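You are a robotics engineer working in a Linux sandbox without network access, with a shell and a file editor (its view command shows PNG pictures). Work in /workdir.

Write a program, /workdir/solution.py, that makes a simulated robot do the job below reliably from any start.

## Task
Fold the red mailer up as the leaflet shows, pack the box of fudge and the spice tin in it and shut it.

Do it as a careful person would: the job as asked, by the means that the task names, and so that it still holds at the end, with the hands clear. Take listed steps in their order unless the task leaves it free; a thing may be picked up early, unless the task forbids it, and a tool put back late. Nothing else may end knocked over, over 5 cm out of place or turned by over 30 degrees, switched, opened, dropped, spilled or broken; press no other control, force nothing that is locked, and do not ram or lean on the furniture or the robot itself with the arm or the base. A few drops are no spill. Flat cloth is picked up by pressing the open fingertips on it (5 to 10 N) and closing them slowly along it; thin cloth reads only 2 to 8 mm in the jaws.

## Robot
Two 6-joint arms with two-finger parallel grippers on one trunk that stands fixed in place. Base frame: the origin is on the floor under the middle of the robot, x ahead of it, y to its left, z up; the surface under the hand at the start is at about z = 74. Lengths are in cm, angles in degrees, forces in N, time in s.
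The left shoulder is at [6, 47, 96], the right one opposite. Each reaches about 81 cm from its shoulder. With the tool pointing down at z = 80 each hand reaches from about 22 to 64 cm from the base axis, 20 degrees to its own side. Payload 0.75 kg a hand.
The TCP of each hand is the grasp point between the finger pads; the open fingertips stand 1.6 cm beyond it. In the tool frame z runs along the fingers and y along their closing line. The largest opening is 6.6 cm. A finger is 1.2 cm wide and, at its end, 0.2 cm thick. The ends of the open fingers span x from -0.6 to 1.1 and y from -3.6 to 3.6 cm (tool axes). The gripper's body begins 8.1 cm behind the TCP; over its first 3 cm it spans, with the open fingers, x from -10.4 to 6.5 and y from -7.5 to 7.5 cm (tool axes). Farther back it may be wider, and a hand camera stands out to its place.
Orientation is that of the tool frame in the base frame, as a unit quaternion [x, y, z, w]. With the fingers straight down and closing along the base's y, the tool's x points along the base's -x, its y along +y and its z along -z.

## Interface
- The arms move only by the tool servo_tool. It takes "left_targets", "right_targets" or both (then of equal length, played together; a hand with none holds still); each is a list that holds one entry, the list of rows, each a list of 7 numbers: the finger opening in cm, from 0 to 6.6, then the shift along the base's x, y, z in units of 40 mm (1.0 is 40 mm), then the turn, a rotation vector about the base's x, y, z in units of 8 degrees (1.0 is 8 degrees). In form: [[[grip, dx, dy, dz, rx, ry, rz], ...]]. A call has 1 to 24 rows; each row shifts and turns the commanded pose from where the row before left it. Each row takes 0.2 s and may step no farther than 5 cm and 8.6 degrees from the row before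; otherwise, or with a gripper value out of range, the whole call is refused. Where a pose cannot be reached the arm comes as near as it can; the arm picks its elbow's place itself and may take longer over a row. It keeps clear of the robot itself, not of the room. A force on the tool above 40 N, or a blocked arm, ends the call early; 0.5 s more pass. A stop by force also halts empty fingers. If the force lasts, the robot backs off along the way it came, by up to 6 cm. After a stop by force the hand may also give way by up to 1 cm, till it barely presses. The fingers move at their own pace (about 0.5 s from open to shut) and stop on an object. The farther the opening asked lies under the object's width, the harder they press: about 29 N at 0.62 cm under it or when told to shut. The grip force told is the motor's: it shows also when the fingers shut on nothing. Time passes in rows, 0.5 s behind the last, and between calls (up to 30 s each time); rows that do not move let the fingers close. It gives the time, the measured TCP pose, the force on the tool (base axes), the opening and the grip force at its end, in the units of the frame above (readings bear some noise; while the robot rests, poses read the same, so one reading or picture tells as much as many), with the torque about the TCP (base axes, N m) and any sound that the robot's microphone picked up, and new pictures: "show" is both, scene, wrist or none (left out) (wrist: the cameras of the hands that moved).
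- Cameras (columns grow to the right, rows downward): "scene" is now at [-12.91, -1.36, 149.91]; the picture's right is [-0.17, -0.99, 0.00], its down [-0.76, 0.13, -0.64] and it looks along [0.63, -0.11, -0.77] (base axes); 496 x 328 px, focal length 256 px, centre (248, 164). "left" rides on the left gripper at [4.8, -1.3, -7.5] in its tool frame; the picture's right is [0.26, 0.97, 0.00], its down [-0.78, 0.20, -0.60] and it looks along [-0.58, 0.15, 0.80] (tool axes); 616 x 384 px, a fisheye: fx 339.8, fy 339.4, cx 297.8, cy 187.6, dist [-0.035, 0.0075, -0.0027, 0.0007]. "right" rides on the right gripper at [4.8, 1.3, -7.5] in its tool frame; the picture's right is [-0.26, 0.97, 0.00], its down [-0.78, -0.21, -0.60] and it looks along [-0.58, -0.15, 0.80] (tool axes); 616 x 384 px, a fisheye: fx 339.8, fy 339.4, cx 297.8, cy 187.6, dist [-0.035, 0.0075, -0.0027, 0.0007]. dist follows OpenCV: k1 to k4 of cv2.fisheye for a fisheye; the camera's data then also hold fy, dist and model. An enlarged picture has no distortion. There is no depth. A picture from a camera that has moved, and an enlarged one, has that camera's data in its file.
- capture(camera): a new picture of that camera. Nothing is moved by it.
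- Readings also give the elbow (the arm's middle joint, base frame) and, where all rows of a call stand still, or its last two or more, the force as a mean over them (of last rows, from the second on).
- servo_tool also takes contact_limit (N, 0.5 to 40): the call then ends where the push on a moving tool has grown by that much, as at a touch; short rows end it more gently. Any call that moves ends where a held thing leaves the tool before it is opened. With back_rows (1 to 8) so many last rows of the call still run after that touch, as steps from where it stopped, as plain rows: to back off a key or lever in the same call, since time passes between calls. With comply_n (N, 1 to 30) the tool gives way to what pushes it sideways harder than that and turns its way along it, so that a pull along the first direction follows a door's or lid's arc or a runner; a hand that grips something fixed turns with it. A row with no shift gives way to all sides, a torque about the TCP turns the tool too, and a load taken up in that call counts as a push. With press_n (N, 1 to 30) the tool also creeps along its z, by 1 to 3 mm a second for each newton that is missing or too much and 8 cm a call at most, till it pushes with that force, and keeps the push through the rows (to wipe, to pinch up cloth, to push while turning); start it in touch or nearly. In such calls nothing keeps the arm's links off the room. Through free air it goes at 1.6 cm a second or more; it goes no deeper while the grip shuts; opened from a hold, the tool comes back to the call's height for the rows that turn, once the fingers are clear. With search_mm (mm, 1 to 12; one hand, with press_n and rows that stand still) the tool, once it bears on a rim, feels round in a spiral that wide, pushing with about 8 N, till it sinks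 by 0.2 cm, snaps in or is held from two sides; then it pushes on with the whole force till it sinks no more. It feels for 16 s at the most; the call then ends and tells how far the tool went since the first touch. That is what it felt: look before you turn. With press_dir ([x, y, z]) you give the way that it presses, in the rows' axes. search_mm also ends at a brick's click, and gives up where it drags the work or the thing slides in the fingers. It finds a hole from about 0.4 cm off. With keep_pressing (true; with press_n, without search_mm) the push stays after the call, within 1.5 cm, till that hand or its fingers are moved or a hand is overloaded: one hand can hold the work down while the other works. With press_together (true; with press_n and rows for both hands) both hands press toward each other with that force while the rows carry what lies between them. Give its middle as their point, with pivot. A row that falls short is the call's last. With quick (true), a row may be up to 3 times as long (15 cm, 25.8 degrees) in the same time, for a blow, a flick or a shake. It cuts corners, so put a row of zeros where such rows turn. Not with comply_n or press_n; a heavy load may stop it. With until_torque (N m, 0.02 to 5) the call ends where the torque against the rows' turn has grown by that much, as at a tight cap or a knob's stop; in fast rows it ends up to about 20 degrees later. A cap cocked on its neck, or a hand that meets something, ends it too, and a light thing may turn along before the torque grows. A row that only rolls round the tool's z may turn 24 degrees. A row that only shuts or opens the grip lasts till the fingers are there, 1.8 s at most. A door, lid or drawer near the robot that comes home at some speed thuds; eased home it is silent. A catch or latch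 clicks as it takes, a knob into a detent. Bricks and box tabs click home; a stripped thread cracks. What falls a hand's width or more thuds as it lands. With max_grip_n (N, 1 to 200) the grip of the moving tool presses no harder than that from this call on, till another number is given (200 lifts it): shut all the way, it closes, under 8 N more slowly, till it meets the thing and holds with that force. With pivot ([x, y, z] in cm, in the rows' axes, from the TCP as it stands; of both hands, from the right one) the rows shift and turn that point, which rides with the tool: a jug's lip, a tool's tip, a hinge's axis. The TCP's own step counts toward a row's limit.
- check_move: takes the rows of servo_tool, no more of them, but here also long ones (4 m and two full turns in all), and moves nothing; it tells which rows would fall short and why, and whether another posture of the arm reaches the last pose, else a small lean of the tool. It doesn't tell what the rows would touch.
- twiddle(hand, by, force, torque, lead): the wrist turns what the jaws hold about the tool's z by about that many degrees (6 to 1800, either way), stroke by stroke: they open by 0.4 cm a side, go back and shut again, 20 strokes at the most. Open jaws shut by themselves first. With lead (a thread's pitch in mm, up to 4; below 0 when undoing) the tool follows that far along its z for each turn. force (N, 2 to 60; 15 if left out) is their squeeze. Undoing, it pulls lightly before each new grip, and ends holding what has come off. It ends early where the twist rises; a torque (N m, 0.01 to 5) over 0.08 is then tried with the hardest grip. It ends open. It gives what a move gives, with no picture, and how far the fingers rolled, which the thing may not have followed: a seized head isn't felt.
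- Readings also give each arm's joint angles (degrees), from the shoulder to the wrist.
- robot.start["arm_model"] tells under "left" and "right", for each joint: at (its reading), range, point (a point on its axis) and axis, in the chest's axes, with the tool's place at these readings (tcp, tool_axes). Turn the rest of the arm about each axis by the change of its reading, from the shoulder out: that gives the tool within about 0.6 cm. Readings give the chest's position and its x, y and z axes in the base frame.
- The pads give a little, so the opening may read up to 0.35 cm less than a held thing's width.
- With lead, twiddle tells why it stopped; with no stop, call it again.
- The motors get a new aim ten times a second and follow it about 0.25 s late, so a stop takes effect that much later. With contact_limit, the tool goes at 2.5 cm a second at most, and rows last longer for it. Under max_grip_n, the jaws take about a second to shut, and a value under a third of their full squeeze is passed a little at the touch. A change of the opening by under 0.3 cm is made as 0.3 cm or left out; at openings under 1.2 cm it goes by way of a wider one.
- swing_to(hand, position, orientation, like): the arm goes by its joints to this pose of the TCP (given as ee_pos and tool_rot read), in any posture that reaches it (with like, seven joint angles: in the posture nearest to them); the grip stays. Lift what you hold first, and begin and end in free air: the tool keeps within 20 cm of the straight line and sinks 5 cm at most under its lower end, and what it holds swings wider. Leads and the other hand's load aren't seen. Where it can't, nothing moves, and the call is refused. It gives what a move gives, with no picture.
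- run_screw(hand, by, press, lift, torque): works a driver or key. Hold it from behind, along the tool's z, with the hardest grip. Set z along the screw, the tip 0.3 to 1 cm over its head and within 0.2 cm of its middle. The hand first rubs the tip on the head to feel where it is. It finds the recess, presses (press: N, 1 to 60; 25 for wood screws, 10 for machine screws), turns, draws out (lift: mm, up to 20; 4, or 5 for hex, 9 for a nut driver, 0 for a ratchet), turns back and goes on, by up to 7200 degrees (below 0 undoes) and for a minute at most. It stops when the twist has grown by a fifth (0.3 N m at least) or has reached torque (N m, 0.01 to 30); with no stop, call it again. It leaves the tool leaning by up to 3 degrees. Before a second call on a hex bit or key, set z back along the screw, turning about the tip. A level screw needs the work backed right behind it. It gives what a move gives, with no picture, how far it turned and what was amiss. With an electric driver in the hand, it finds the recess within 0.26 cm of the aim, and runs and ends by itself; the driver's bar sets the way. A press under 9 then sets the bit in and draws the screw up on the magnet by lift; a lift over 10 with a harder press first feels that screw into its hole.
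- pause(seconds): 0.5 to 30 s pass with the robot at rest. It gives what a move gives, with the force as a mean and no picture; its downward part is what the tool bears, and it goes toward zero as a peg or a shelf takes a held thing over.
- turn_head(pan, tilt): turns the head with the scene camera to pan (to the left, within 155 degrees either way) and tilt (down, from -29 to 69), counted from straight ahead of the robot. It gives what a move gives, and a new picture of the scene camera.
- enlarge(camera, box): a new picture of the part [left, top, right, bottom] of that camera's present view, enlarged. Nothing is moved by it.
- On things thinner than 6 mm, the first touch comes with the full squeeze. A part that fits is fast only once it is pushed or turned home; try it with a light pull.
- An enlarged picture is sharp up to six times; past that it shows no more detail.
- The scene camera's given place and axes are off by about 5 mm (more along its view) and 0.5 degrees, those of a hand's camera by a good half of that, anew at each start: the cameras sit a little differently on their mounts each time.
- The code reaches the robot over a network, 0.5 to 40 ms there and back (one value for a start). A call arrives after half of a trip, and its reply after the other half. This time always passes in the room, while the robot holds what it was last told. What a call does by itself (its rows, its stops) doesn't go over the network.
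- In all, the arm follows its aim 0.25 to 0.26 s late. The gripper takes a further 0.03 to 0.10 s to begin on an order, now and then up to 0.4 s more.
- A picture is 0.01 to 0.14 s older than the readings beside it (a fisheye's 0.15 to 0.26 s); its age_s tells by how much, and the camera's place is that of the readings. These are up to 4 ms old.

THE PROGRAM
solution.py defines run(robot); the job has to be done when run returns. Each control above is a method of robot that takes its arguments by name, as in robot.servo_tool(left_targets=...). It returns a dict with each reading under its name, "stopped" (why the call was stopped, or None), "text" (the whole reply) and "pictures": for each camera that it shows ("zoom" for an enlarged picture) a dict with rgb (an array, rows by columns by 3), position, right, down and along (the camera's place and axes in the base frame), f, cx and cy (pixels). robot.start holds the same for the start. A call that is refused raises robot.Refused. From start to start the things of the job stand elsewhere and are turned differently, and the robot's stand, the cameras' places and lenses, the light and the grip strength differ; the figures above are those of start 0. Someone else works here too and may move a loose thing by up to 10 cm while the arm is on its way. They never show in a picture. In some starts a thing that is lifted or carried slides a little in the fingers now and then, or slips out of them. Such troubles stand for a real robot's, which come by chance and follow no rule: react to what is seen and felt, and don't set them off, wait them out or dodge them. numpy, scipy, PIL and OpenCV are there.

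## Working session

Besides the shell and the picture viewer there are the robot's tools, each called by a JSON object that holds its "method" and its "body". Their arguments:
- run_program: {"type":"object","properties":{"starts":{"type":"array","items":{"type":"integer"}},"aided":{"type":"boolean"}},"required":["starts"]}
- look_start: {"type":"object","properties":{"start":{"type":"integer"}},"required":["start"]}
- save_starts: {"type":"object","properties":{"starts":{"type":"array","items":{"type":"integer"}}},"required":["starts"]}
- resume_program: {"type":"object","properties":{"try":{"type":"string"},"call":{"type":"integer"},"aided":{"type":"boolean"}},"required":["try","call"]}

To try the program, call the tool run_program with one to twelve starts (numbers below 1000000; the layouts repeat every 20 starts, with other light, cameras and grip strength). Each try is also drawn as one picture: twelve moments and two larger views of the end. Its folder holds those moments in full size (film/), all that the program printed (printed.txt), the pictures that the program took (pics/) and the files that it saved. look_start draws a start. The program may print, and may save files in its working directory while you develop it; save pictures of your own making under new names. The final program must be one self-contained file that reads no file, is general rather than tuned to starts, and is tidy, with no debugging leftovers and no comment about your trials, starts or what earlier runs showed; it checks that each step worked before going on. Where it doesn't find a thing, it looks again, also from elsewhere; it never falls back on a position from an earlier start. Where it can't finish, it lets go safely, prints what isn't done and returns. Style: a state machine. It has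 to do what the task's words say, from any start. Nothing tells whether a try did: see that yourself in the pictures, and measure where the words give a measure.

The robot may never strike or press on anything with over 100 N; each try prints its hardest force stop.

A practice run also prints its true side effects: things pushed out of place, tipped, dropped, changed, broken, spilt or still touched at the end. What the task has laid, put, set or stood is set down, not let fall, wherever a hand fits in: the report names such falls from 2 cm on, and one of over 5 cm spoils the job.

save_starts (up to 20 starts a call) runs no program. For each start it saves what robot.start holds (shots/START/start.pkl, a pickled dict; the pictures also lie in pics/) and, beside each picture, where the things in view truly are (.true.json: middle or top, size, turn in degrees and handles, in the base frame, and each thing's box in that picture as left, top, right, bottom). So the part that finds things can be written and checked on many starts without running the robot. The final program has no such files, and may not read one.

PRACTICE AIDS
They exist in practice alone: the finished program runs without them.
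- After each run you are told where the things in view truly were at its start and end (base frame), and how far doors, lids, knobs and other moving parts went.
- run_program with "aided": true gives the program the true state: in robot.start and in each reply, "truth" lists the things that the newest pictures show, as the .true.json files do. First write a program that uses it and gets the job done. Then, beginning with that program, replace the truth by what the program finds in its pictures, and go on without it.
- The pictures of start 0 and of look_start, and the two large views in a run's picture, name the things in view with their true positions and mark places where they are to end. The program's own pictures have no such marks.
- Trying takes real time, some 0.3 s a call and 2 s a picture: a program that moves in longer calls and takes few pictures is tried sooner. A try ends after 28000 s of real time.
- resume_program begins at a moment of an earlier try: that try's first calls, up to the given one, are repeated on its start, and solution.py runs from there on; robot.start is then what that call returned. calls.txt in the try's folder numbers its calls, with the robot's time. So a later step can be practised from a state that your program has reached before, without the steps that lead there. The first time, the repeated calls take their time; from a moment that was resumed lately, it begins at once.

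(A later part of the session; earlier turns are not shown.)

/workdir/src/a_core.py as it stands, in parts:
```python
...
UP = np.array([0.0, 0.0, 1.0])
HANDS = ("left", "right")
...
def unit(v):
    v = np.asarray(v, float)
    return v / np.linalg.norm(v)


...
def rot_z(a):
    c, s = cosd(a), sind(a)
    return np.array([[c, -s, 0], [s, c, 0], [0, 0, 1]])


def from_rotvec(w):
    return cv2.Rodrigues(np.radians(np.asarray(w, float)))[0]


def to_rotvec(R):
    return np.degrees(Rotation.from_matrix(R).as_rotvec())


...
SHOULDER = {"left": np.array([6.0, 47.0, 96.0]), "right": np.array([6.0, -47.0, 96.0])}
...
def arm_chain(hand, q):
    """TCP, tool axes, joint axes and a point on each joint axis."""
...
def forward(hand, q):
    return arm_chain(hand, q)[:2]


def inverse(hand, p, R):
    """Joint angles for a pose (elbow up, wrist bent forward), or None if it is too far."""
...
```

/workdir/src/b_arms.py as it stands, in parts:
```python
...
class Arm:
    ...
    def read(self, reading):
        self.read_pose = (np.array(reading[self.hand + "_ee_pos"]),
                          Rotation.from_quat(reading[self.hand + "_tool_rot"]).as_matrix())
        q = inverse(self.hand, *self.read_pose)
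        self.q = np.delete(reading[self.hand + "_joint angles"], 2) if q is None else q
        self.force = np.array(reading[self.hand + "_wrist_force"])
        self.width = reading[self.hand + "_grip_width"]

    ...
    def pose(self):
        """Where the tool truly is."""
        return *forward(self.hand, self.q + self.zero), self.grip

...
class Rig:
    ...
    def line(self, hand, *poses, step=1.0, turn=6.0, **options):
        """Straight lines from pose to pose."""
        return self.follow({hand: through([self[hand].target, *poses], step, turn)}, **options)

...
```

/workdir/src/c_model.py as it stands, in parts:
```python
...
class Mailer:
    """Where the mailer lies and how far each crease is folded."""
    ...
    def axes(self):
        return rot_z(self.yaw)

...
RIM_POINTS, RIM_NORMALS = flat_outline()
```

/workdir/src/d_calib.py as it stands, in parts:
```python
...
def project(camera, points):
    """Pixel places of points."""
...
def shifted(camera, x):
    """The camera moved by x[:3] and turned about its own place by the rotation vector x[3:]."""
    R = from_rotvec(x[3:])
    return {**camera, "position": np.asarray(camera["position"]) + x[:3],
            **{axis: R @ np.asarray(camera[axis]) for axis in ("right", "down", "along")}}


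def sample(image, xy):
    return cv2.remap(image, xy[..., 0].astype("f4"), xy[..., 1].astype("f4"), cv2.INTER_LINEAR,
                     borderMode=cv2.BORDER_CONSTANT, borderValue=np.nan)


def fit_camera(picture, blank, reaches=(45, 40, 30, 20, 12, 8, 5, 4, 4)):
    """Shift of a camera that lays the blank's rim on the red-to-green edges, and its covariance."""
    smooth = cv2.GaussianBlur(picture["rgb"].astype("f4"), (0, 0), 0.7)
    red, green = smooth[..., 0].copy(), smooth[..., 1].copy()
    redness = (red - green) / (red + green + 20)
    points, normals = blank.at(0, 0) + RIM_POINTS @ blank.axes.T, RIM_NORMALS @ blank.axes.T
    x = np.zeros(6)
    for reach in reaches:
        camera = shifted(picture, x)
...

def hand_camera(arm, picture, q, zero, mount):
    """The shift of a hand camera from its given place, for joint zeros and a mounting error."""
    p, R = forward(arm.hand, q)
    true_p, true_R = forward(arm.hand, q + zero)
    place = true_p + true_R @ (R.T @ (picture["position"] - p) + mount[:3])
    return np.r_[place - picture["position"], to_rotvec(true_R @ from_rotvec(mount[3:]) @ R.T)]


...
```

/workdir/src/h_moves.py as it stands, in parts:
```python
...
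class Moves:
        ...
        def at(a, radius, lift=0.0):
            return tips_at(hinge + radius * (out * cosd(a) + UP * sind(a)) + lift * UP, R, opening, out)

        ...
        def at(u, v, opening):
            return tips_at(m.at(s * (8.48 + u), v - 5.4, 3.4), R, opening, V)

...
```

View /tmp/w.png

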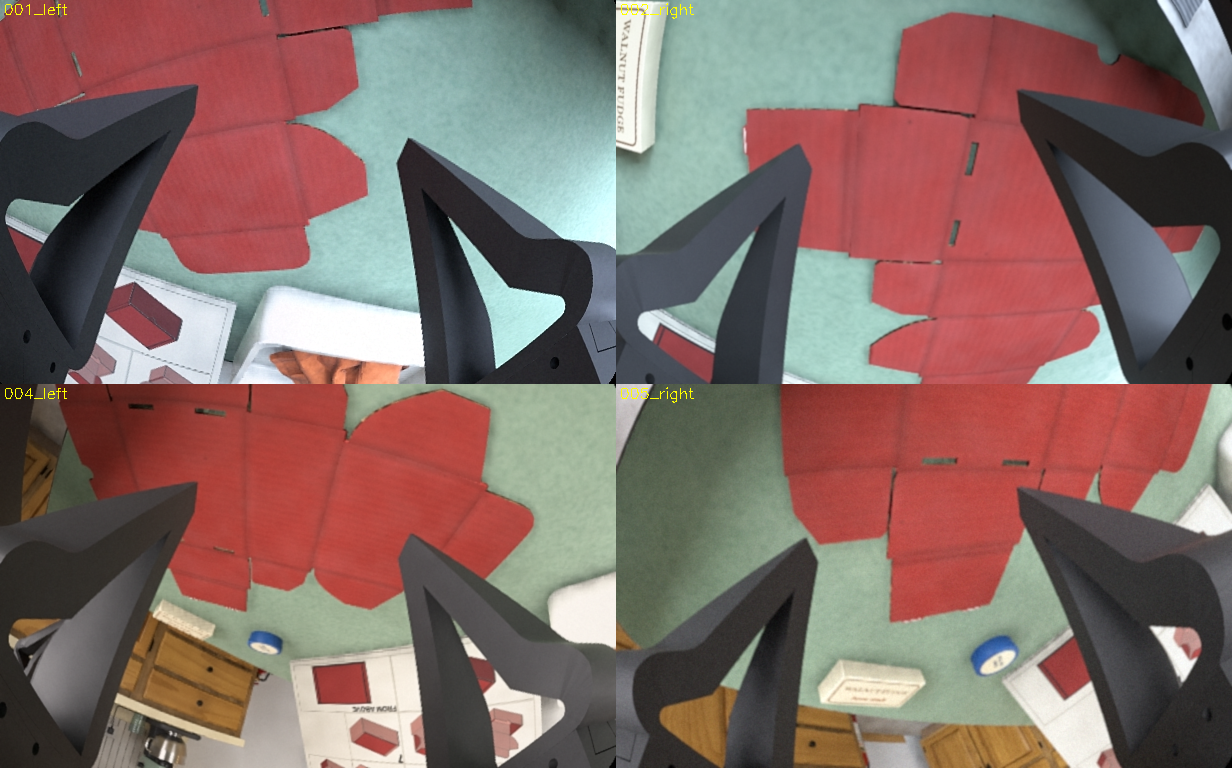

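```bash
cd /workdir && cat > /tmp/f1.py <<'EOF'
import pickle,json
for f in ('a_core','c_model','d_calib'): exec(open(f'/workdir/src/{f}.py').read())
np.set_printoptions(precision=2,suppress=True,linewidth=200)
def toolcam(st,h):
    c=st['pictures'][h]; p=np.array(st[h+'_ee_pos']); R=Rotation.from_quat(st[h+'_tool_rot']).as_matrix()
    return {**c,'position':R.T@(np.array(c['position'])-p),**{a:R.T@np.array(c[a]) for a in ('right','down','along')}}
tiles=[]
for s in range(20):
    st=pickle.load(open(f'/workdir/shots/{s}/start.pkl','rb'))
    for h in HANDS:
        c=toolcam(st,h)
        if s<6: print(s,h,c['position'],c['along'],c['f'],c['cx'],c['cy'],st[h+'_grip_width'])
        if s in (0,3,7) and h=='left':
            for y in (-3.3,3.3):
                # rectify onto the pad plane
                k=50; X,Z=np.meshgrid(np.arange(-3.5,3.5,1/k),np.arange(3,-5,-1/k))
                xy=project(c,np.stack([X,np.full_like(X,y),Z],-1)); im=np.nan_to_num(sample(c['rgb'].astype('f4'),xy))
                im=(255*(im/255)**0.6).astype('u1')[...,::-1].copy()
                for x in range(-3,4): cv2.line(im,(int((x+3.5)*k),0),(int((x+3.5)*k),400),(0,255,255) if x==0 else (90,90,0),1)
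                for z in range(-4,3): cv2.line(im,(0,int((3-z)*k)),(400,int((3-z)*k)),(0,255,255) if z==0 else (90,90,0),1)
                tiles.append(im)
cv2.imwrite('/tmp/w.png',np.vstack([np.hstack(tiles[0::2]),np.hstack(tiles[1::2])]))
EOF
python3 /tmp/f1.py
```

```text
0 left [ 4.89 -1.19 -7.47] [-0.58  0.15  0.8 ] 339.8 297.8 187.6 6.6
0 right [ 4.91  1.31 -7.54] [-0.58 -0.15  0.8 ] 339.8 297.8 187.6 6.6
1 left [ 4.85 -1.36 -7.42] [-0.58  0.15  0.8 ] 339.8 297.8 187.6 6.59
1 right [ 4.75  1.16 -7.51] [-0.58 -0.15  0.8 ] 339.8 297.8 187.6 6.59
2 left [ 4.88 -1.23 -7.47] [-0.58  0.15  0.8 ] 339.8 297.8 187.6 6.6
2 right [ 4.92  1.21 -7.47] [-0.58 -0.15  0.8 ] 339.8 297.8 187.6 6.6
3 left [ 4.9  -1.21 -7.43] [-0.58  0.15  0.8 ] 339.8 297.8 187.6 6.6
3 right [ 4.89  1.25 -7.55] [-0.58 -0.15  0.8 ] 339.8 297.8 187.6 6.6
4 left [ 4.86 -1.32 -7.47] [-0.58  0.15  0.8 ] 339.8 297.8 187.6 6.6
4 right [ 4.79  1.19 -7.5 ] [-0.57 -0.15  0.8 ] 339.8 297.8 187.6 6.6
5 left [ 4.86 -1.2  -7.49] [-0.58  0.15  0.8 ] 339.8 297.8 187.6 6.61
5 right [ 4.93  1.29 -7.51] [-0.58 -0.15  0.8 ] 339.8 297.8 187.6 6.61
```

View /tmp/w.png

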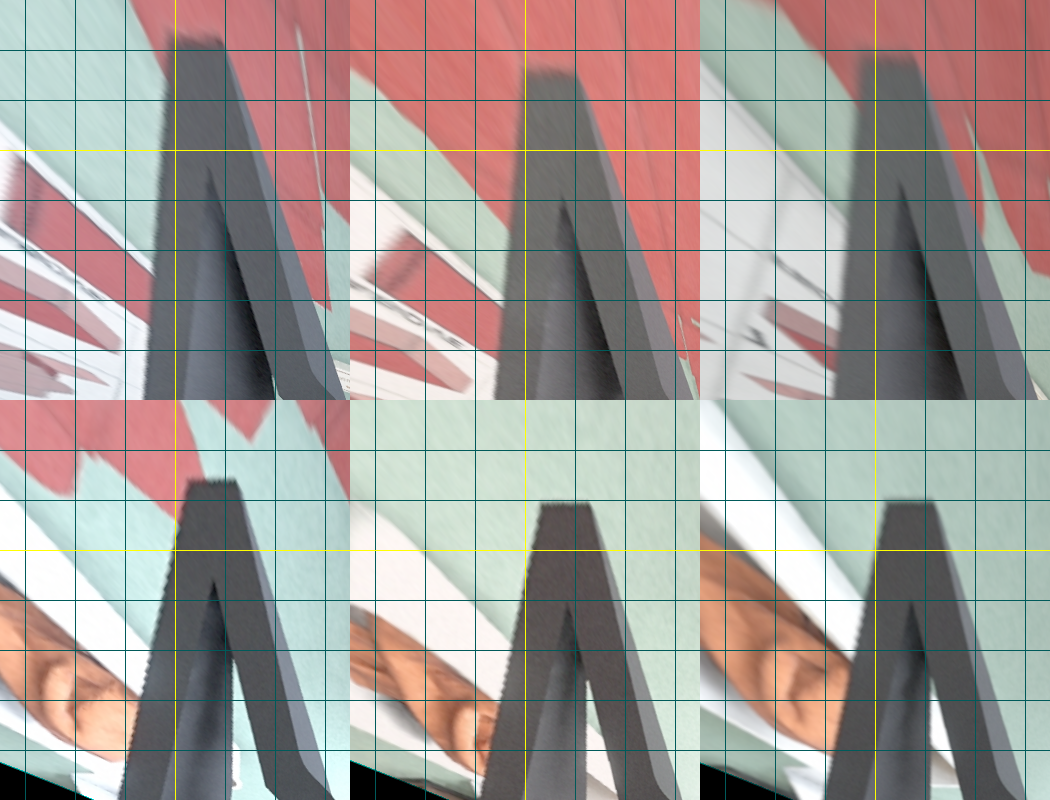

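```bash
cd /workdir && cat > /tmp/f2.py <<'EOF'
import pickle,json
for f in ('a_core','c_model','d_calib'): exec(open(f'/workdir/src/{f}.py').read())
np.set_printoptions(precision=2,suppress=True,linewidth=200)
def toolcam(st,h):
    c=st['pictures'][h]; p=np.array(st[h+'_ee_pos']); R=Rotation.from_quat(st[h+'_tool_rot']).as_matrix()
    return {**c,'position':R.T@(np.array(c['position'])-p),**{a:R.T@np.array(c[a]) for a in ('right','down','along')}}
def rim(S,half=3.3):
    # S: dy,z,x0,x1,slope0,slope1,slopey,y1
    P=[];T=[]
    for s in (-1,1):
        y=s*(half+S[0])
        for f in np.linspace(0.2,0.8,6): P.append([S[2]+(S[3]-S[2])*f,y,S[1]]); T.append([0,0,1.])
        for d in np.linspace(0.3,4.5,12): P.append([S[2]-S[4]*d,y,S[1]-d]); T.append([-1.,0,0])
        for d in np.linspace(0.4,3.0,8): P.append([S[3]+S[5]*d,y+s*(S[7]+S[6]*d),S[1]-d]); T.append([1.,0,0])
    P=np.array(P); D=np.diff(P,axis=0); D=np.vstack([D,D[-1:]])
    for k in np.cumsum([6,12,8,6,12])-1: D[k]=D[k-1]
    return P,np.array(T),D
def edges(c,S,reach):
    P,N,D=rim(S); a=project(c,P); al=project(c,P+0.02*D/np.linalg.norm(D,axis=1,keepdims=True))-a
    ac=np.stack([al[:,1],-al[:,0]],1); ac/=np.linalg.norm(ac,axis=1,keepdims=True); ac*=np.sign(((project(c,P+0.02*N)-a)*ac).sum(1,keepdims=True))
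    st=np.arange(-reach-3,reach+3.1,0.5); pr=sample(c['im'],a[:,None]+st[None,:,None]*ac[:,None])
    k=np.arange(len(st)-12); ins,out=pr[:,k+1],pr[:,k+11]
    grey=lambda q:(np.ptp(q,axis=-1)<0.3*q.max(-1)+6)&(q.max(-1)<125)
    sc=np.where(grey(ins)&~grey(out),np.linalg.norm(pr[:,k+7]-pr[:,k+5],axis=-1),0)*np.exp(-0.5*(st[k+6]/reach)**2)
    sc=np.nan_to_num(sc); f=np.flatnonzero(sc.max(1)>6); b=sc.argmax(1)[f]
    part=pr[f[:,None],b[:,None]+np.arange(1,12)]; d=part[:,:1]-part[:,-1:]
    w=np.clip(((part-part[:,-1:])*d).sum(-1)/(d*d).sum(-1),0,1)
    return f,a[f]+(st[b+1]+0.5*(w.sum(1)-0.5))[:,None]*ac[f],ac[f]
C=[]
for s in range(20):
    st=pickle.load(open(f'/workdir/shots/{s}/start.pkl','rb'))
    for h in HANDS:
        c=toolcam(st,h); c['im']=cv2.GaussianBlur(c['rgb'].astype('f4'),(0,0),0.7); C.append(c)
S=np.array([0,1.4,0.1,1.1,0.17,0.25,0.2,0.1]); X=np.zeros((40,6)); sig=np.array([.2,.2,.2,.3,.3,.3])
for reach in (22,14,8,4,3):
    E=[edges(shifted(c,x),S,reach) for c,x in zip(C,X)]
    one=lambda i,x,S:np.r_[((project(shifted(C[i],x),rim(S)[0][E[i][0]])-E[i][1])*E[i][2]).sum(1)/0.5,x/sig]
    for i in range(40): X[i]=least_squares(lambda x:one(i,x,S),X[i],loss='cauchy',f_scale=max(1.5,reach/2)).x
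    if reach<20:
        from scipy.sparse import lil_matrix
        n=[len(e[0])+6 for e in E]; A=lil_matrix((sum(n),248)); o=0
        for i in range(40): A[o:o+n[i],:8]=1; A[o:o+n[i],8+6*i:14+6*i]=1; o+=n[i]
        r=least_squares(lambda z:np.concatenate([one(i,z[8+6*i:14+6*i],z[:8]) for i in range(40)]),np.r_[S,X.ravel()],jac_sparsity=A,loss='soft_l1',f_scale=1.5,max_nfev=25,x_scale='jac')
        S=r.x[:8]; X=r.x[8:].reshape(40,6); print(reach,np.round(S,3),np.median(np.abs(r.fun))*0.5,np.mean(n)-6)
print('mean L',X[0::2].mean(0),'sd',X[0::2].std(0)); print('mean R',X[1::2].mean(0),'sd',X[1::2].std(0))
print(X[[0,1,26,27]])
for i in (0,1,26,27): print(np.median(np.abs(one(i,X[i],S)))*.5,len(E[i][0]))
EOF
timeout 500 python3 /tmp/f2.py
```

```text
14 [ 0.01  1.7  -0.16  0.95  0.16  0.25  0.25 -0.15] 0.1928257986224755 49.025
8 [ 0.16  2.09 -0.37  0.78  0.16  0.26  0.26 -0.18] 0.1976395712765754 47.7
4 [ 0.27  2.39 -0.54  0.61  0.16  0.27  0.22 -0.09] 0.17352020533847978 47.075
3 [ 0.33  2.54 -0.62  0.57  0.17  0.26  0.26 -0.17] 0.18465583702949873 47.225
mean L [-0.05  0.19  0.07  1.43  0.01  0.25] sd [0.23 0.16 0.32 0.26 0.29 0.14]
mean R [ 0.05 -0.23 -0.15 -1.47  0.01 -0.39] sd [0.22 0.24 0.46 0.31 0.31 0.97]
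[[-0.25  0.12 -0.12  1.86 -0.04  0.18]
 [-0.26 -0.18  0.38 -1.47 -0.21 -0.51]
 [ 0.14  0.04  0.13  1.63  0.36  0.26]
 [ 0.33 -0.28  0.18 -1.77  0.05 -0.51]]
0.13753849805381932 52
0.16612555514487018 36
0.176159218079864 52
0.17365514150270134 37
```

```bash
cd /workdir && cat > /tmp/f3.py <<'EOF'
src=open('/tmp/f2.py').read()
exec(src[:src.index("S=np.array([0,1.4")])
S=np.array([0.27,2.39,-0.54,0.61,0.16,0.27,0.22,-0.09]); X=np.zeros((40,6)); X[0::2]=[0,.19,0,1.43,0,.25]; X[1::2]=[0,-.19,0,-1.43,0,-.25]; X0=X.copy(); sig=np.array([.25,.25,.25,.3,.3,.3])
for reach in (22,14,8,4,3):
    E=[edges(shifted(c,x),S,reach) for c,x in zip(C,X)]
    one=lambda i,x,S:np.r_[((project(shifted(C[i],x),rim(S)[0][E[i][0]])-E[i][1])*E[i][2]).sum(1)/0.5,(x-X0[i])/sig]
    for i in range(40): X[i]=least_squares(lambda x:one(i,x,S),X[i],loss='cauchy',f_scale=max(1.5,reach/2)).x
# apparent end corners as rays, triangulated between the two cameras
for s in (-1,1):
  for x in (S[2],S[3]):
    P=np.array([x,s*(3.3+S[0]),S[1]]); A=[];b=[]; rays={}
    for i,c in enumerate(C):
        cc=shifted(c,X[i]); d=P-cc['position']; loc=np.array([d@cc[a] for a in ('right','down','along')]); d=unit(sum(l*c[a] for l,a in zip(loc,('right','down','along'))))
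        rays.setdefault(i%2,[]).append((c['position'],d))
    for k in (0,1):
        o=np.median([r[0] for r in rays[k]],0); d=unit(np.mean([r[1] for r in rays[k]],0)); M=np.eye(3)-np.outer(d,d); A.append(M); b.append(M@o)
        print('  cam',k,'origin',o,'at z=1.6',o+d*(1.6-o[2])/d[2],'sd',np.std([r[0]+r[1]*(1.6-r[0][2])/r[1][2] for r in rays[k]],0))
    print(s,x,np.linalg.lstsq(np.vstack(A),np.concatenate(b),rcond=None)[0])
EOF
timeout 500 python3 /tmp/f3.py
```

```text
  cam 0 origin [ 4.85 -1.25 -7.45] at z=1.6 [-0.06 -3.32  1.6 ] sd [0.24 0.23 0.  ]
  cam 1 origin [ 4.86  1.29 -7.51] at z=1.6 [-0.09 -3.23  1.6 ] sd [0.33 0.28 0.  ]
-1 -0.54 [-0.27 -3.4   1.96]
  cam 0 origin [ 4.85 -1.25 -7.45] at z=1.6 [ 0.99 -3.32  1.6 ] sd [0.24 0.23 0.  ]
  cam 1 origin [ 4.86  1.29 -7.51] at z=1.6 [ 0.97 -3.21  1.6 ] sd [0.3 0.3 0. ]
-1 0.61 [ 0.8  -3.43  2.03]
  cam 0 origin [ 4.85 -1.25 -7.45] at z=1.6 [-0.12  3.35  1.6 ] sd [0.25 0.18 0.  ]
  cam 1 origin [ 4.86  1.29 -7.51] at z=1.6 [-0.07  3.3   1.6 ] sd [0.24 0.19 0.  ]
1 -0.54 [-0.03  3.27  1.47]
  cam 0 origin [ 4.85 -1.25 -7.45] at z=1.6 [0.96 3.34 1.6 ] sd [0.24 0.18 0.  ]
  cam 1 origin [ 4.86  1.29 -7.51] at z=1.6 [0.97 3.31 1.6 ] sd [0.22 0.19 0.  ]
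1 0.61 [1.   3.3  1.51]
```

```bash
cd /workdir && cat > /tmp/f4.py <<'EOF'
src=open('/tmp/f2.py').read()
exec(src[:src.index("S=np.array([0,1.4")])
def rim(S,half=3.3):
    P=[];T=[]
    for s in (-1,1):
        y=s*half
        for f in np.linspace(0.2,0.8,6): P.append([-0.08+1.05*f,y,1.6]); T.append([0,0,1.])
        for d in np.linspace(0.3,4.5,12): P.append([S[0]-S[1]*d,y+s*S[2]*d,1.6-d]); T.append([-1.,0,0])
        for d in np.linspace(0.4,3.0,8): P.append([S[3]+S[4]*d,y+s*(S[5]+S[6]*d),1.6-d]); T.append([1.,0,0])
    P=np.array(P); D=np.diff(P,axis=0); D=np.vstack([D,D[-1:]])
    for k in np.cumsum([6,12,8,6,12])-1: D[k]=D[k-1]
    return P,np.array(T),D
from scipy.sparse import lil_matrix
S=np.array([-0.08,0.2,0.04,0.97,0.26,0.0,0.2]); X=np.zeros((40,6)); sig=np.array([.22,.22,.22,.3,.3,.3])
for reach in (24,16,10,6,4,3):
    E=[edges(shifted(c,x),S,reach) for c,x in zip(C,X)]
    one=lambda i,x,S:np.r_[((project(shifted(C[i],x),rim(S)[0][E[i][0]])-E[i][1])*E[i][2]).sum(1)/0.5,x/sig]
    for i in range(40): X[i]=least_squares(lambda x:one(i,x,S),X[i],loss='cauchy',f_scale=max(1.5,reach/2)).x
    if reach<20:
        n=[len(e[0])+6 for e in E]; A=lil_matrix((sum(n),247)); o=0
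        for i in range(40): A[o:o+n[i],:7]=1; A[o:o+n[i],7+6*i:13+6*i]=1; o+=n[i]
        r=least_squares(lambda z:np.concatenate([one(i,z[7+6*i:13+6*i],z[:7]) for i in range(40)]),np.r_[S,X.ravel()],jac_sparsity=A,loss='soft_l1',f_scale=1.5,max_nfev=25,x_scale='jac')
        S=r.x[:7]; X=r.x[7:].reshape(40,6); print(reach,list(np.round(S,3)),np.median(np.abs(r.fun))*0.5,np.mean(n)-6)
print('mean L',X[0::2].mean(0),'sd',X[0::2].std(0)); print('mean R',X[1::2].mean(0),'sd',X[1::2].std(0))
print(X[[0,1,26,27]])
print([ (round(np.median(np.abs(one(i,X[i],S)))*.5,2),len(E[i][0])) for i in range(40)])
EOF
timeout 550 python3 /tmp/f4.py | sed 's/np.float64//g'
```

```text
16 [(-0.094), (0.346), (0.098), (0.906), (0.209), (0.131), (0.407)] 0.14499464445760313 49.3
10 [(-0.12), (0.348), (0.096), (0.883), (0.2), (0.184), (0.435)] 0.1250881257470149 48.5
6 [(-0.105), (0.352), (0.097), (0.862), (0.208), (0.288), (0.413)] 0.11064886870039314 48.025
4 [(-0.105), (0.356), (0.099), (0.865), (0.203), (0.27), (0.431)] 0.09724121410638918 47.4
3 [(-0.1), (0.36), (0.101), (0.86), (0.203), (0.3), (0.431)] 0.09453206266158687 47.025
mean L [-0.03  0.01  0.08 -0.06 -0.01  0.02] sd [0.25 0.19 0.29 0.12 0.13 0.12]
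mean R [ 0.03 -0.06 -0.12 -0.03  0.17 -0.31] sd [0.25 0.23 0.45 0.16 0.65 1.13]
[[-0.24 -0.1  -0.1   0.23 -0.02 -0.16]
 [-0.26  0.04  0.38  0.17 -0.05 -0.08]
 [ 0.18 -0.17  0.17 -0.1   0.17  0.02]
 [ 0.35 -0.08  0.22 -0.15 -0.   -0.2 ]]
[((0.09), 52), ((0.08), 35), ((0.09), 51), ((0.33), 39), ((0.07), 51), ((0.25), 34), ((0.11), 52), ((0.09), 44), ((0.07), 52), ((0.14), 52), ((0.08), 52), ((0.11), 41), ((0.12), 51), ((0.09), 40), ((0.08), 52), ((0.09), 37), ((0.06), 52), ((0.08), 51), ((0.08), 52), ((0.06), 32), ((0.1), 52), ((0.13), 47), ((0.07), 52), ((0.08), 42), ((0.07), 46), ((0.07), 52), ((0.1), 52), ((0.1), 38), ((0.07), 51), ((0.12), 32), ((0.1), 52), ((0.08), 43), ((0.1), 52), ((0.16), 49), ((0.07), 52), ((0.45), 44), ((0.09), 52), ((0.11), 52), ((0.11), 50), ((0.1), 49)]
```

```bash
cd /workdir && for d in runs/0*; do echo $d $(ls $d/pics | grep -c '_left.png') $(ls $d/pics | grep -c '_right.png'); done | tr '\n' ';'; echo; cat runs/015_start13/pics/004_left.json | head -c 700; echo; sed -n 1,60p dev/fit3.py | cut -c1-200
```

```text
runs/002_start10 2 2;runs/003_start17 3 2;runs/004_start13 1 1;runs/005_start18 1 6;runs/006_start18 12 1;runs/007_start18 7 1;runs/008_start13 6 6;runs/008_start18 17 17;runs/008_start5 17 17;runs/009_start18 1 1;runs/009_start38 1 1;runs/009_start53 1 1;runs/010_start18 26 6;runs/010_start38 26 6;runs/010_start58 26 6;runs/010_start78 26 6;runs/011_start0 6 6;runs/011_start14 12 6;runs/011_start5 6 6;runs/012_start0 6 6;runs/012_start13 6 6;runs/013_start13 0 0;runs/014_start13 1 1;runs/015_start0 6 6;runs/015_start13 6 6;
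{"position": [28.89, 31.92, 92.75], "right": [0.6393, 0.7375, -0.2174], "down": [0.4942, -0.1774, 0.8511], "along": [0.5892, -0.6516, -0.4779], "f": 339.8, "cx": 297.8, "cy": 187.6, "fy": 339.4, "dist": [-0.035, 0.0075, -0.0027, 0.0007], "model": "fisheye", "age_s": 0.196}
from scipy.optimize import least_squares
def grav_feats(h,q):
    p,R,ax,pts=chain(h,q)
    A=np.cross([0,0,-1.0],ax)
    F=np.column_stack([A@(pts[2]-pts[1])/30,A@(pts[3]-pts[2])/30,A@R[:,2],A@R[:,0]])
    F[2:,0]=0; F[3:,1]=0
    return F
D={}
for run in ('18','38','53'):
    L=pickle.load(open(f'/workdir/runs/009_start{run}/sys.pkl','rb'))
    for h in SIDE:
        S=[]
        for l in L:
            r=l['r']; p=np.array(r[h+'_ee_pos']); R=Rot.from_quat(r[h+'_tool_rot']).as_matrix()
            qm=ik(h,p,R,joints(r,h)); qc=np.array(l['traj'][h][-1]); pc,Rc,ax,pts=chain(h,qc)
            J=np.vstack([np.radians(np.cross(ax,pc-pts)).T,ax.T])
            S.append(dict(t=r['t'],qc=qc,qm=qm,p=p,R=R,pc=pc,Rc=Rc,J=J,Ji=np.linalg.inv(J),kind=l['kind'],G=grav_feats(h,qm)))
        D[run,h]=S
def play(S,f,tau):
    e=np.zeros(6); qp=S[0]['qc']; tp=0; out=[]
    for s in S:
        d=s['qc']-qp; e=np.where(abs(d)>1e-6,np.clip(e-d,-f,f),e*np.exp(-(s['t']-tp)*np.abs(tau))); qp=s['qc']; tp=s['t']; out.append(e)
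    return np.array(out)
keys=list(D)
for mode in ('cart','cart_tool','joint','none'):
    def res(x,raw=False):
        f=x[:6]; tau=x[6:12]; m=x[12:16]; c=np.r_[0,1,x[16:20]]; out=[]
        for k,key in enumerate(keys):
            S=D[key]; o=x[20+6*k:26+6*k]; E=play(S,f,tau); r=[]
            for i,s in enumerate(S):
                if mode=='cart': off=s['Ji']@o
                elif mode=='cart_tool': off=s['Ji']@np.r_[o[:3],s['Rc']@o[3:]]
                elif mode=='joint': off=o
                else: off=0
                r.append(E[i]+c*(s['G']@m)+off-(s['qm']-s['qc']))
            r=np.array(r)[3:]
            out.append(np.array([s['J']@v for s,v in zip(S[3:],r)]) if raw else (r/[0.12,0.15,0.2,0.3,0.3,0.4]).ravel())
        return out if raw else np.r_[np.concatenate(out),x[20:]*0.01]
    x0=np.r_[[0.17,1,0.4,0.22,0.28,0.25],[0.3,0.03,0.2,0.3,0.5,0.1],[3,2,1,0],[1,1,1,1],np.zeros(36)]
    sol=least_squares(res,x0,max_nfev=25); x=sol.x
    print(mode,'cost',sol.cost,'f',x[:6],'tau',x[6:12],'m',x[12:16],'c',x[16:20])
    for k,(key,r) in enumerate(zip(keys,res(x,True))):
        s=D[key][0]; sag=np.r_[0,1,x[16:20]]*(s['G']@x[12:16])
        print('  ',key,'off',x[20+6*k:26+6*k],'sag0',s['J']@sag if mode!='joint' else sag,'rms',np.sqrt((r**2).mean(0)))
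```

```bash
cd /workdir && python3 - <<'EOF'
s=open('src/d_calib.py').read()
a=s.index("def fit_camera")
s=s[:a]+'''def is_red(rgb):
    return (rgb[..., 0] - rgb[..., 1] > 0.22 * (rgb[..., 0] + rgb[..., 1] + 20)) & (rgb[..., 2] > 0.55 * rgb[..., 1])


def is_green(rgb):
    return (rgb[..., 1] > 1.06 * rgb[..., 0]) & (rgb[..., 1] > 0.92 * rgb[..., 2]) & (rgb[..., 1] > 45)


def is_hand(rgb):
    return (np.ptp(rgb, axis=-1) < 0.3 * rgb.max(-1) + 6) & (rgb.max(-1) < 125) & ~is_green(rgb)


def redness(rgb):
    return ((rgb[..., :1] - rgb[..., 1:2]) / (rgb[..., :1] + rgb[..., 1:2] + 20)) * 150


def smoothed(picture):
    return {**picture, "image": cv2.GaussianBlur(picture["rgb"].astype("f4"), (0, 0), 0.7)}


def find_edges(camera, points, tangents, outward, reach, inside, outside, measure=None):
    """Search across some edges for a step from one kind of colour to another.

    Returns which of the points have one, where it lies in the picture, and the direction across it.
    """
    start = project(camera, points)
    along = project(camera, points + 0.02 * tangents) - start
    across = np.stack([along[:, 1], -along[:, 0]], 1) / (np.linalg.norm(along, axis=1, keepdims=True) + 1e-9)
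    across *= np.sign(((project(camera, points + 0.02 * outward) - start) * across).sum(1, keepdims=True))
    steps = np.arange(-reach - 3, reach + 3.1, 0.5)
    colours = sample(camera["image"], start[:, None] + steps[None, :, None] * across[:, None])
    values = measure(colours) if measure else colours
    k = np.arange(len(steps) - 12)
    score = np.nan_to_num(np.linalg.norm(values[:, k + 8] - values[:, k + 4], axis=-1))
    score *= inside(colours[:, k]) * outside(colours[:, k + 12]) * np.exp(-0.5 * (steps[k + 6] / (0.8 * reach)) ** 2)
    found = np.flatnonzero(score.max(1) > 6)
    best = score.argmax(1)[found]
    part = values[found[:, None], best[:, None] + np.arange(13)]
    rise = part[:, :1] - part[:, -1:]
    share = np.clip(((part - part[:, -1:]) * rise).sum(-1) / ((rise * rise).sum(-1) + 1e-9), 0, 1)
    return found, start[found] + (steps[best] + 0.5 * (np.nansum(share, 1) - 0.5))[:, None] * across[found], across[found]


def fit_to_edges(camera, rim, reaches, doubt, *colours):
    """The shift of a camera that lays a rim (points, tangents, outward) on its edges, and the fit's weight matrix."""
    x = np.zeros(6)
    for reach in reaches:
        found, edge, across = find_edges(shifted(camera, x), *rim, reach, *colours)
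        if len(found) < 28:
            return None
        prior = (1.0 if reach > 25 else 0.3) / np.asarray(doubt)

        def misfit(y):
            return np.r_[((project(shifted(camera, y), rim[0][found]) - edge) * across).sum(1), y * prior]

        solution = least_squares(misfit, x, loss="cauchy", f_scale=max(1, reach / 5), max_nfev=12)
        x = solution.x
    if np.median(np.abs(solution.fun)) > 0.7:
        return None
    return x, solution.jac.T @ solution.jac


def finger_rim():
    """The edges of the open fingers' ends, in tool axes."""
    rim = []
    for s in (-1, 1):
        for start, way, outward, lengths in (
            ((-0.08, 3.3, 1.6), (1, 0, 0), (0, 0, 1), np.linspace(0.2, 0.85, 6)),
            ((-0.1, 3.3, 1.6), (-0.36, 0.1, -1), (-1, 0, 0), np.linspace(0.3, 4.5, 12)),
            ((0.86, 3.6, 1.6), (0.203, 0.43, -1), (1, 0, 0), np.linspace(0.4, 3.0, 8)),
        ):
            rim += [np.array([np.add(start, np.multiply(way, d)), way, outward]) * [1, s, 1] for d in lengths]
    return tuple(np.swapaxes(rim, 0, 1))


def in_tool_axes(picture, pose):
    p, R = pose[:2]
    return {**picture, "position": R.T @ (picture["position"] - p),
            **{axis: R.T @ picture[axis] for axis in ("right", "down", "along")}}


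def find_mount(hand, views):
    """How a hand's camera sits on its mount, from the open fingers in its pictures."""
    fits = [fit_to_edges(in_tool_axes(picture, forward(hand, q)), finger_rim(), (24, 16, 10, 6, 4, 3),
                         [0.15] * 3 + [0.2] * 3, is_hand, lambda rgb: ~is_hand(rgb)) for q, picture in views]
    fits = [fit[0] for fit in fits if fit is not None]
    return np.median(fits, 0) if fits else np.zeros(6)


def fit_to_blank(picture, blank, reaches=(45, 40, 30, 20, 12, 8, 5, 4, 4), doubt=(1.5, 1.5, 1.5, 2.5, 2.5, 2.5)):
    normals = RIM_NORMALS @ blank.axes.T
    rim = (blank.at(0, 0) + RIM_POINTS @ blank.axes.T, np.cross(UP, normals), normals)
    return fit_to_edges(picture, rim, reaches, doubt, is_red, is_green, redness)


'''+s[s.index("def hand_camera"):]
open('src/d_calib.py','w').write(s)
EOF
cat > dev/views.py <<'EOF'
import pickle,json,glob,os,time
for f in sorted(glob.glob('/workdir/src/[a-f]_*.py')): exec(open(f).read())
np.set_printoptions(precision=2,suppress=True,linewidth=200)
def loadpic(f):
    c=json.load(open(f[:-4]+'.json')); c={k:(np.array(v) if isinstance(v,list) else v) for k,v in c.items()}
    c['rgb']=cv2.imread(f)[...,::-1].copy(); return smoothed(c)
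def run_views(run,hand,start):
    st=pickle.load(open(f'/workdir/shots/{start}/start.pkl','rb'))
    c0=in_tool_axes(st['pictures'][hand],(np.array(st[hand+'_ee_pos']),Rotation.from_quat(st[hand+'_tool_rot']).as_matrix()))
    A=np.column_stack([c0[a] for a in ('right','down','along')]); out=[]
    for f in sorted(glob.glob(f'/workdir/runs/{run}/pics/*_{hand}.png'))[1:]:
        c=loadpic(f); R=Rotation.from_matrix(np.column_stack([c[a] for a in ('right','down','along')])@A.T).as_matrix(); p=c['position']-R@c0['position']
        out.append((inverse(hand,p,R),c))
    return out
def true_blank(start):
    T=json.load(open(f'/workdir/shots/{start}/pics/000_scene.true.json')); T=T if isinstance(T,list) else T.get('things',T); m={t['name']:t for t in T}['red mailer']
    return Mailer(*m['centre'][:2],m['yaw'])
EOF
cat > /tmp/c1.py <<'EOF'
exec(open('/workdir/dev/views.py').read())
D={}
for run,start,n in (('008_start18',18,16),('008_start5',5,16),('008_start13',13,5),('015_start13',13,5),('015_start0',0,5),('011_start14',14,5),('011_start5',5,5),('010_start18',18,5)):
    b=true_blank(start)
    for h in HANDS:
        V=run_views(run,h,start)[:n]; t=time.time(); mo=find_mount(h,V[:6]); t1=time.time()-t
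        F=[(q,c,fit_to_blank(c,b)) for q,c in V if q is not None]; F=[(q,{k:v for k,v in c.items() if k not in('rgb','image')},f) for q,c,f in F if f is not None]
        print(run,h,mo,len(F),'of',len(V),round(t1,2),round(time.time()-t,1)); D[run,h]=(b.x,b.y,b.yaw,mo,F)
pickle.dump(D,open('/tmp/views.pkl','wb'))
EOF
timeout 550 python3 /tmp/c1.py
```

```text
008_start18 left [ 0.28 -0.02 -0.29  0.19  0.3  -0.06] 16 of 16 0.16 0.8
008_start18 right [-0.17 -0.35 -0.22 -0.01 -0.11  0.25] 16 of 16 0.17 0.9
008_start5 left [-0.01 -0.13 -0.49 -0.06  0.02  0.25] 16 of 16 0.16 0.8
008_start5 right [ 0.   -0.03 -0.04 -0.31  0.34  0.36] 16 of 16 0.16 0.8
008_start13 left [ 0.17 -0.16  0.16 -0.05  0.28  0.04] 5 of 5 0.12 0.3
008_start13 right [ 0.35 -0.06  0.23 -0.1  -0.03 -0.11] 5 of 5 0.13 0.3
015_start13 left [ 0.17 -0.17  0.16 -0.08  0.27  0.  ] 5 of 5 0.12 0.3
015_start13 right [ 0.35 -0.07  0.23 -0.15 -0.02 -0.14] 5 of 5 0.12 0.3
015_start0 left [-0.24 -0.09 -0.1   0.27 -0.01 -0.14] 5 of 5 0.13 0.3
015_start0 right [-0.25  0.04  0.38  0.13 -0.07  0.02] 4 of 5 0.13 0.3
011_start14 left [ 0.1   0.06  0.05 -0.05  0.    0.22] 5 of 5 0.13 0.3
011_start14 right [-0.31  0.03 -0.04  0.1  -0.07 -0.24] 5 of 5 0.12 0.3
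011_start5 left [-0.01 -0.13 -0.49 -0.05  0.03  0.26] 5 of 5 0.12 0.3
011_start5 right [ 0.   -0.06 -0.05 -0.43  0.34  0.26] 5 of 5 0.11 0.3
010_start18 left [ 0.28 -0.02 -0.29  0.16  0.32 -0.08] 5 of 5 0.11 0.3
010_start18 right [-0.17 -0.37 -0.22 -0.09 -0.09  0.23] 4 of 5 0.13 0.3
```

```bash
cd /workdir && cat > /tmp/c2.py <<'EOF'
exec(open('/workdir/dev/views.py').read())
D=pickle.load(open('/tmp/views.pkl','rb'))
def feats(h,q):
    _,R,axes,points=arm_chain(h,q); lever=np.cross(-UP,axes)
    u,f,t=lever@(points[2]-points[1])/30,lever@(points[3]-points[2])/30,lever@R[:,2]
    return u,f,t,lever@R[:,0]
def fit(run,mode,verbose=False,flex=None):
    def res(x,raw=False):
        out=[]; pri=[]
        for k,h in enumerate(HANDS):
            bx,by,byaw,mo,F=D[run,h]; z=x[3+24*k:27+24*k]; b=np.array([bx,by,74.])
            for q,c,(seen,W) in F:
                dq=z[:6].copy()
                if 'flex' in mode:
                    u,f,t,tx=feats(h,q); dq+=np.array([0,z[6]*(0.67*u[1]+0.98*f[1]),z[7]*f[2],z[8]*t[3],z[8]*t[4],0])
                if 'gain' in mode: dq+=z[18:24]*(q-[45,25,90,0,60,50])/57
                sh=hand_camera(type('A',(),{'hand':h}),c,q,dq,mo+np.r_[0,0,0,z[9:12]])
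                pos=c['position']+sh[:3]; Rc=from_rotvec(sh[3:])
                if 'base' in mode:
                    Rb=from_rotvec(np.r_[z[15:17],0]); pos=SHOULDER[h]+z[12:15]+Rb@(pos-SHOULDER[h]); Rc=Rb@Rc
                back=rot_z(-x[2]); pos=b+back@(pos-b-[x[0],x[1],0]); Rc=back@Rc
                e=np.r_[pos-c['position'],to_rotvec(Rc)]-seen
                cov=0.36*np.linalg.inv(W)+np.diag([0.03**2]*3+[0.1**2]*3)
                if raw:
                    lever=forward(h,q)[0]-c['position']; out.append(np.r_[e[:3]+np.cross(np.radians(e[3:]),lever),e[3:]])
                else: out.append(np.linalg.cholesky(np.linalg.inv(cov)).T@e)
            pri.append(z/np.r_[1,1,1,3,3,3,1,1,1,.2,.2,.2,.5,.5,.5,.5,.5,1,[1]*6])
        if raw: return np.array(out)
        return np.concatenate(out+pri+[x[:3]/([1,1,1] if 'free' in mode else [.04,.04,.3])])
    s=least_squares(res,np.zeros(51),loss='soft_l1',f_scale=2,max_nfev=12); r=res(s.x,True)
    print(run,mode,'cost',round(s.cost,1),'blank',s.x[:3],'rms',np.sqrt((r**2).mean(0)))
    if verbose: print('     ',s.x[3:27]); print('     ',s.x[27:])
for run in ('008_start18','008_start5'):
    for mode in ('','free','flex','base','gain','flex base','flex base gain'): fit(run,mode,mode in('','flex','base','flex base gain'))
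for run in ('008_start13','015_start13','015_start0','011_start14','011_start5','010_start18'):
    for mode in ('','free'): fit(run,mode)
EOF
timeout 570 python3 /tmp/c2.py
```

```text
008_start18  cost 147.2 blank [ 0.08 -0.14 -0.39] rms [0.06 0.08 0.05 0.13 0.09 0.1 ]
      [ 0.64 -0.14 -0.04 -0.15 -0.68  1.17  0.    0.    0.    0.27 -0.02  0.11  0.   -0.    0.    0.    0.    0.    0.    0.    0.   -0.   -0.   -0.  ]
      [-0.21  0.21 -0.33  0.29  0.77 -1.82 -0.   -0.    0.    0.06 -0.04 -2.08  0.    0.    0.    0.    0.    0.    0.    0.    0.    0.    0.    0.  ]
008_start18 free cost 136.8 blank [ 0.16 -0.26 -0.42] rms [0.06 0.08 0.05 0.13 0.09 0.09]
008_start18 flex cost 140.3 blank [ 0.04 -0.13 -0.36] rms [0.05 0.08 0.05 0.14 0.09 0.1 ]
      [ 0.65 -0.21 -0.4  -0.07 -0.7   1.08 -0.    0.62  0.3   0.22 -0.01  0.03 -0.   -0.   -0.   -0.   -0.   -0.   -0.    0.    0.   -0.    0.   -0.  ]
      [-0.18  0.11 -0.59  0.32  0.75 -1.83  0.06  0.28  0.18  0.06 -0.02 -2.07  0.    0.    0.    0.    0.    0.    0.    0.    0.    0.    0.    0.  ]
008_start18 base cost 122.2 blank [ 0.    0.   -0.14] rms [0.06 0.08 0.05 0.13 0.09 0.08]
      [ 0.17 -0.53 -0.18 -0.34 -0.52  1.08  0.   -0.    0.    0.14 -0.1   0.13 -0.33 -0.09 -0.01  0.03  0.55  0.   -0.    0.    0.   -0.    0.    0.  ]
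      [ 0.03  0.32 -0.37  0.48  0.62 -2.17  0.    0.   -0.    0.01 -0.06 -1.83  0.17  0.01  0.23 -0.26 -0.1   0.    0.    0.    0.    0.    0.    0.  ]
008_start18 gain cost 127.1 blank [ 0.   -0.09 -0.38] rms [0.05 0.08 0.05 0.15 0.09 0.07]
008_start18 flex base cost 116.1 blank [ 0.    0.   -0.12] rms [0.05 0.08 0.05 0.13 0.1  0.08]
008_start18 flex base gain cost 156.0 blank [-0.01 -0.   -0.44] rms [0.06 0.08 0.05 0.21 0.11 0.09]
      [ 0.3  -0.12 -0.06 -0.16 -0.52  0.28 -0.01 -0.02  0.15  0.09 -0.1  -0.21 -0.19 -0.06 -0.01 -0.16  0.15 -0.   -0.04  0.06 -0.03 -0.24  0.12 -0.18]
      [ 0.28  0.1  -0.11  0.22  0.5  -1.58  0.07 -0.1   0.05 -0.09 -0.   -1.67  0.28 -0.1   0.12 -0.11 -0.01 -0.    0.3  -0.15 -0.06 -0.06  0.12  0.08]
008_start5  cost 99.8 blank [-0.38 -0.    0.17] rms [0.04 0.04 0.06 0.13 0.14 0.09]
      [ 0.1   0.66 -1.05 -0.14  1.98  1.04  0.    0.   -0.    0.15 -0.06 -0.74  0.    0.   -0.    0.   -0.    0.    0.    0.   -0.    0.    0.    0.  ]
      [-0.13 -0.03  0.1  -0.27  1.27  1.77  0.   -0.    0.    0.11 -0.03 -0.37  0.    0.    0.    0.    0.    0.    0.    0.    0.    0.    0.    0.  ]
008_start5 free cost 83.3 blank [-0.43  0.02  0.19] rms [0.05 0.04 0.05 0.13 0.15 0.09]
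008_start5 flex cost 88.3 blank [-0.35 -0.    0.17] rms [0.04 0.04 0.05 0.12 0.13 0.09]
      [ 0.09  0.85 -0.83 -0.14  2.    0.92 -0.14 -0.36  0.06  0.16 -0.06 -0.86 -0.    0.   -0.    0.    0.   -0.   -0.   -0.    0.    0.   -0.    0.  ]
      [-0.13  0.51  0.03 -0.35  1.28  1.68 -0.35  0.01 -0.09  0.06 -0.05 -0.26  0.    0.    0.    0.    0.    0.    0.    0.    0.    0.    0.    0.  ]
008_start5 base cost 69.2 blank [-0.   -0.    0.18] rms [0.05 0.04 0.04 0.12 0.14 0.08]
      [-0.11  0.36 -0.46 -0.04  1.59  0.58 -0.   -0.   -0.    0.16 -0.02 -0.89  0.47 -0.24  0.16  0.16  0.04 -0.   -0.   -0.    0.    0.   -0.    0.  ]
      [-0.35 -0.06  0.28 -0.09  1.19  1.08  0.    0.    0.   -0.05 -0.01  0.05  0.24  0.17 -0.02 -0.12 -0.31  0.    0.    0.    0.    0.    0.    0.  ]
008_start5 gain cost 84.5 blank [-0.29 -0.01  0.2 ] rms [0.04 0.04 0.05 0.12 0.13 0.1 ]
008_start5 flex base cost 60.3 blank [-0.   -0.    0.07] rms [0.04 0.04 0.04 0.11 0.12 0.08]
008_start5 flex base gain cost 97.3 blank [-0.04 -0.    0.18] rms [0.05 0.05 0.04 0.12 0.18 0.13]
      [-0.31  0.28 -0.01  0.08  1.07  0.51  0.06 -0.04 -0.05  0.09  0.14 -0.63  0.46 -0.35  0.36  0.14  0.07 -0.   -0.06 -0.19 -0.08 -0.09  0.02 -0.04]
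      [-0.4   0.14  0.21  0.03  0.77  0.54 -0.06  0.19  0.03  0.03  0.09  0.25  0.13  0.18  0.22 -0.24 -0.22  0.   -0.28 -0.23 -0.05 -0.    0.17 -0.15]
008_start13  cost 87.6 blank [-0.36  0.12  0.05] rms [0.05 0.1  0.06 0.13 0.13 0.23]
008_start13 free cost 63.7 blank [-0.53  0.23  0.16] rms [0.06 0.1  0.05 0.12 0.15 0.23]
015_start13  cost 61.6 blank [-0.2   0.02  0.11] rms [0.1  0.11 0.11 0.2  0.35 0.15]
015_start13 free cost 37.8 blank [-0.82  0.3   0.33] rms [0.09 0.08 0.1  0.2  0.34 0.17]
015_start0  cost 48.2 blank [ 0.01 -0.26 -0.42] rms [0.07 0.08 0.11 0.29 0.23 0.05]
015_start0 free cost 27.8 blank [ 0.35 -0.63 -0.55] rms [0.05 0.07 0.09 0.28 0.22 0.06]
011_start14  cost 44.4 blank [-0.01 -0.03 -0.15] rms [0.08 0.1  0.07 0.14 0.18 0.11]
011_start14 free cost 42.2 blank [-0.05 -0.23 -0.27] rms [0.08 0.09 0.07 0.15 0.19 0.11]
011_start5  cost 31.2 blank [-0.1  -0.03  0.38] rms [0.06 0.13 0.12 0.52 0.24 0.08]
011_start5 free cost 20.3 blank [-0.46 -0.05  0.43] rms [0.06 0.12 0.13 0.5  0.24 0.08]
010_start18  cost 33.5 blank [-0.04 -0.05 -0.05] rms [0.07 0.08 0.07 0.12 0.18 0.11]
010_start18 free cost 28.1 blank [-0.22 -0.2  -0.13] rms [0.07 0.06 0.07 0.13 0.2  0.12]
```

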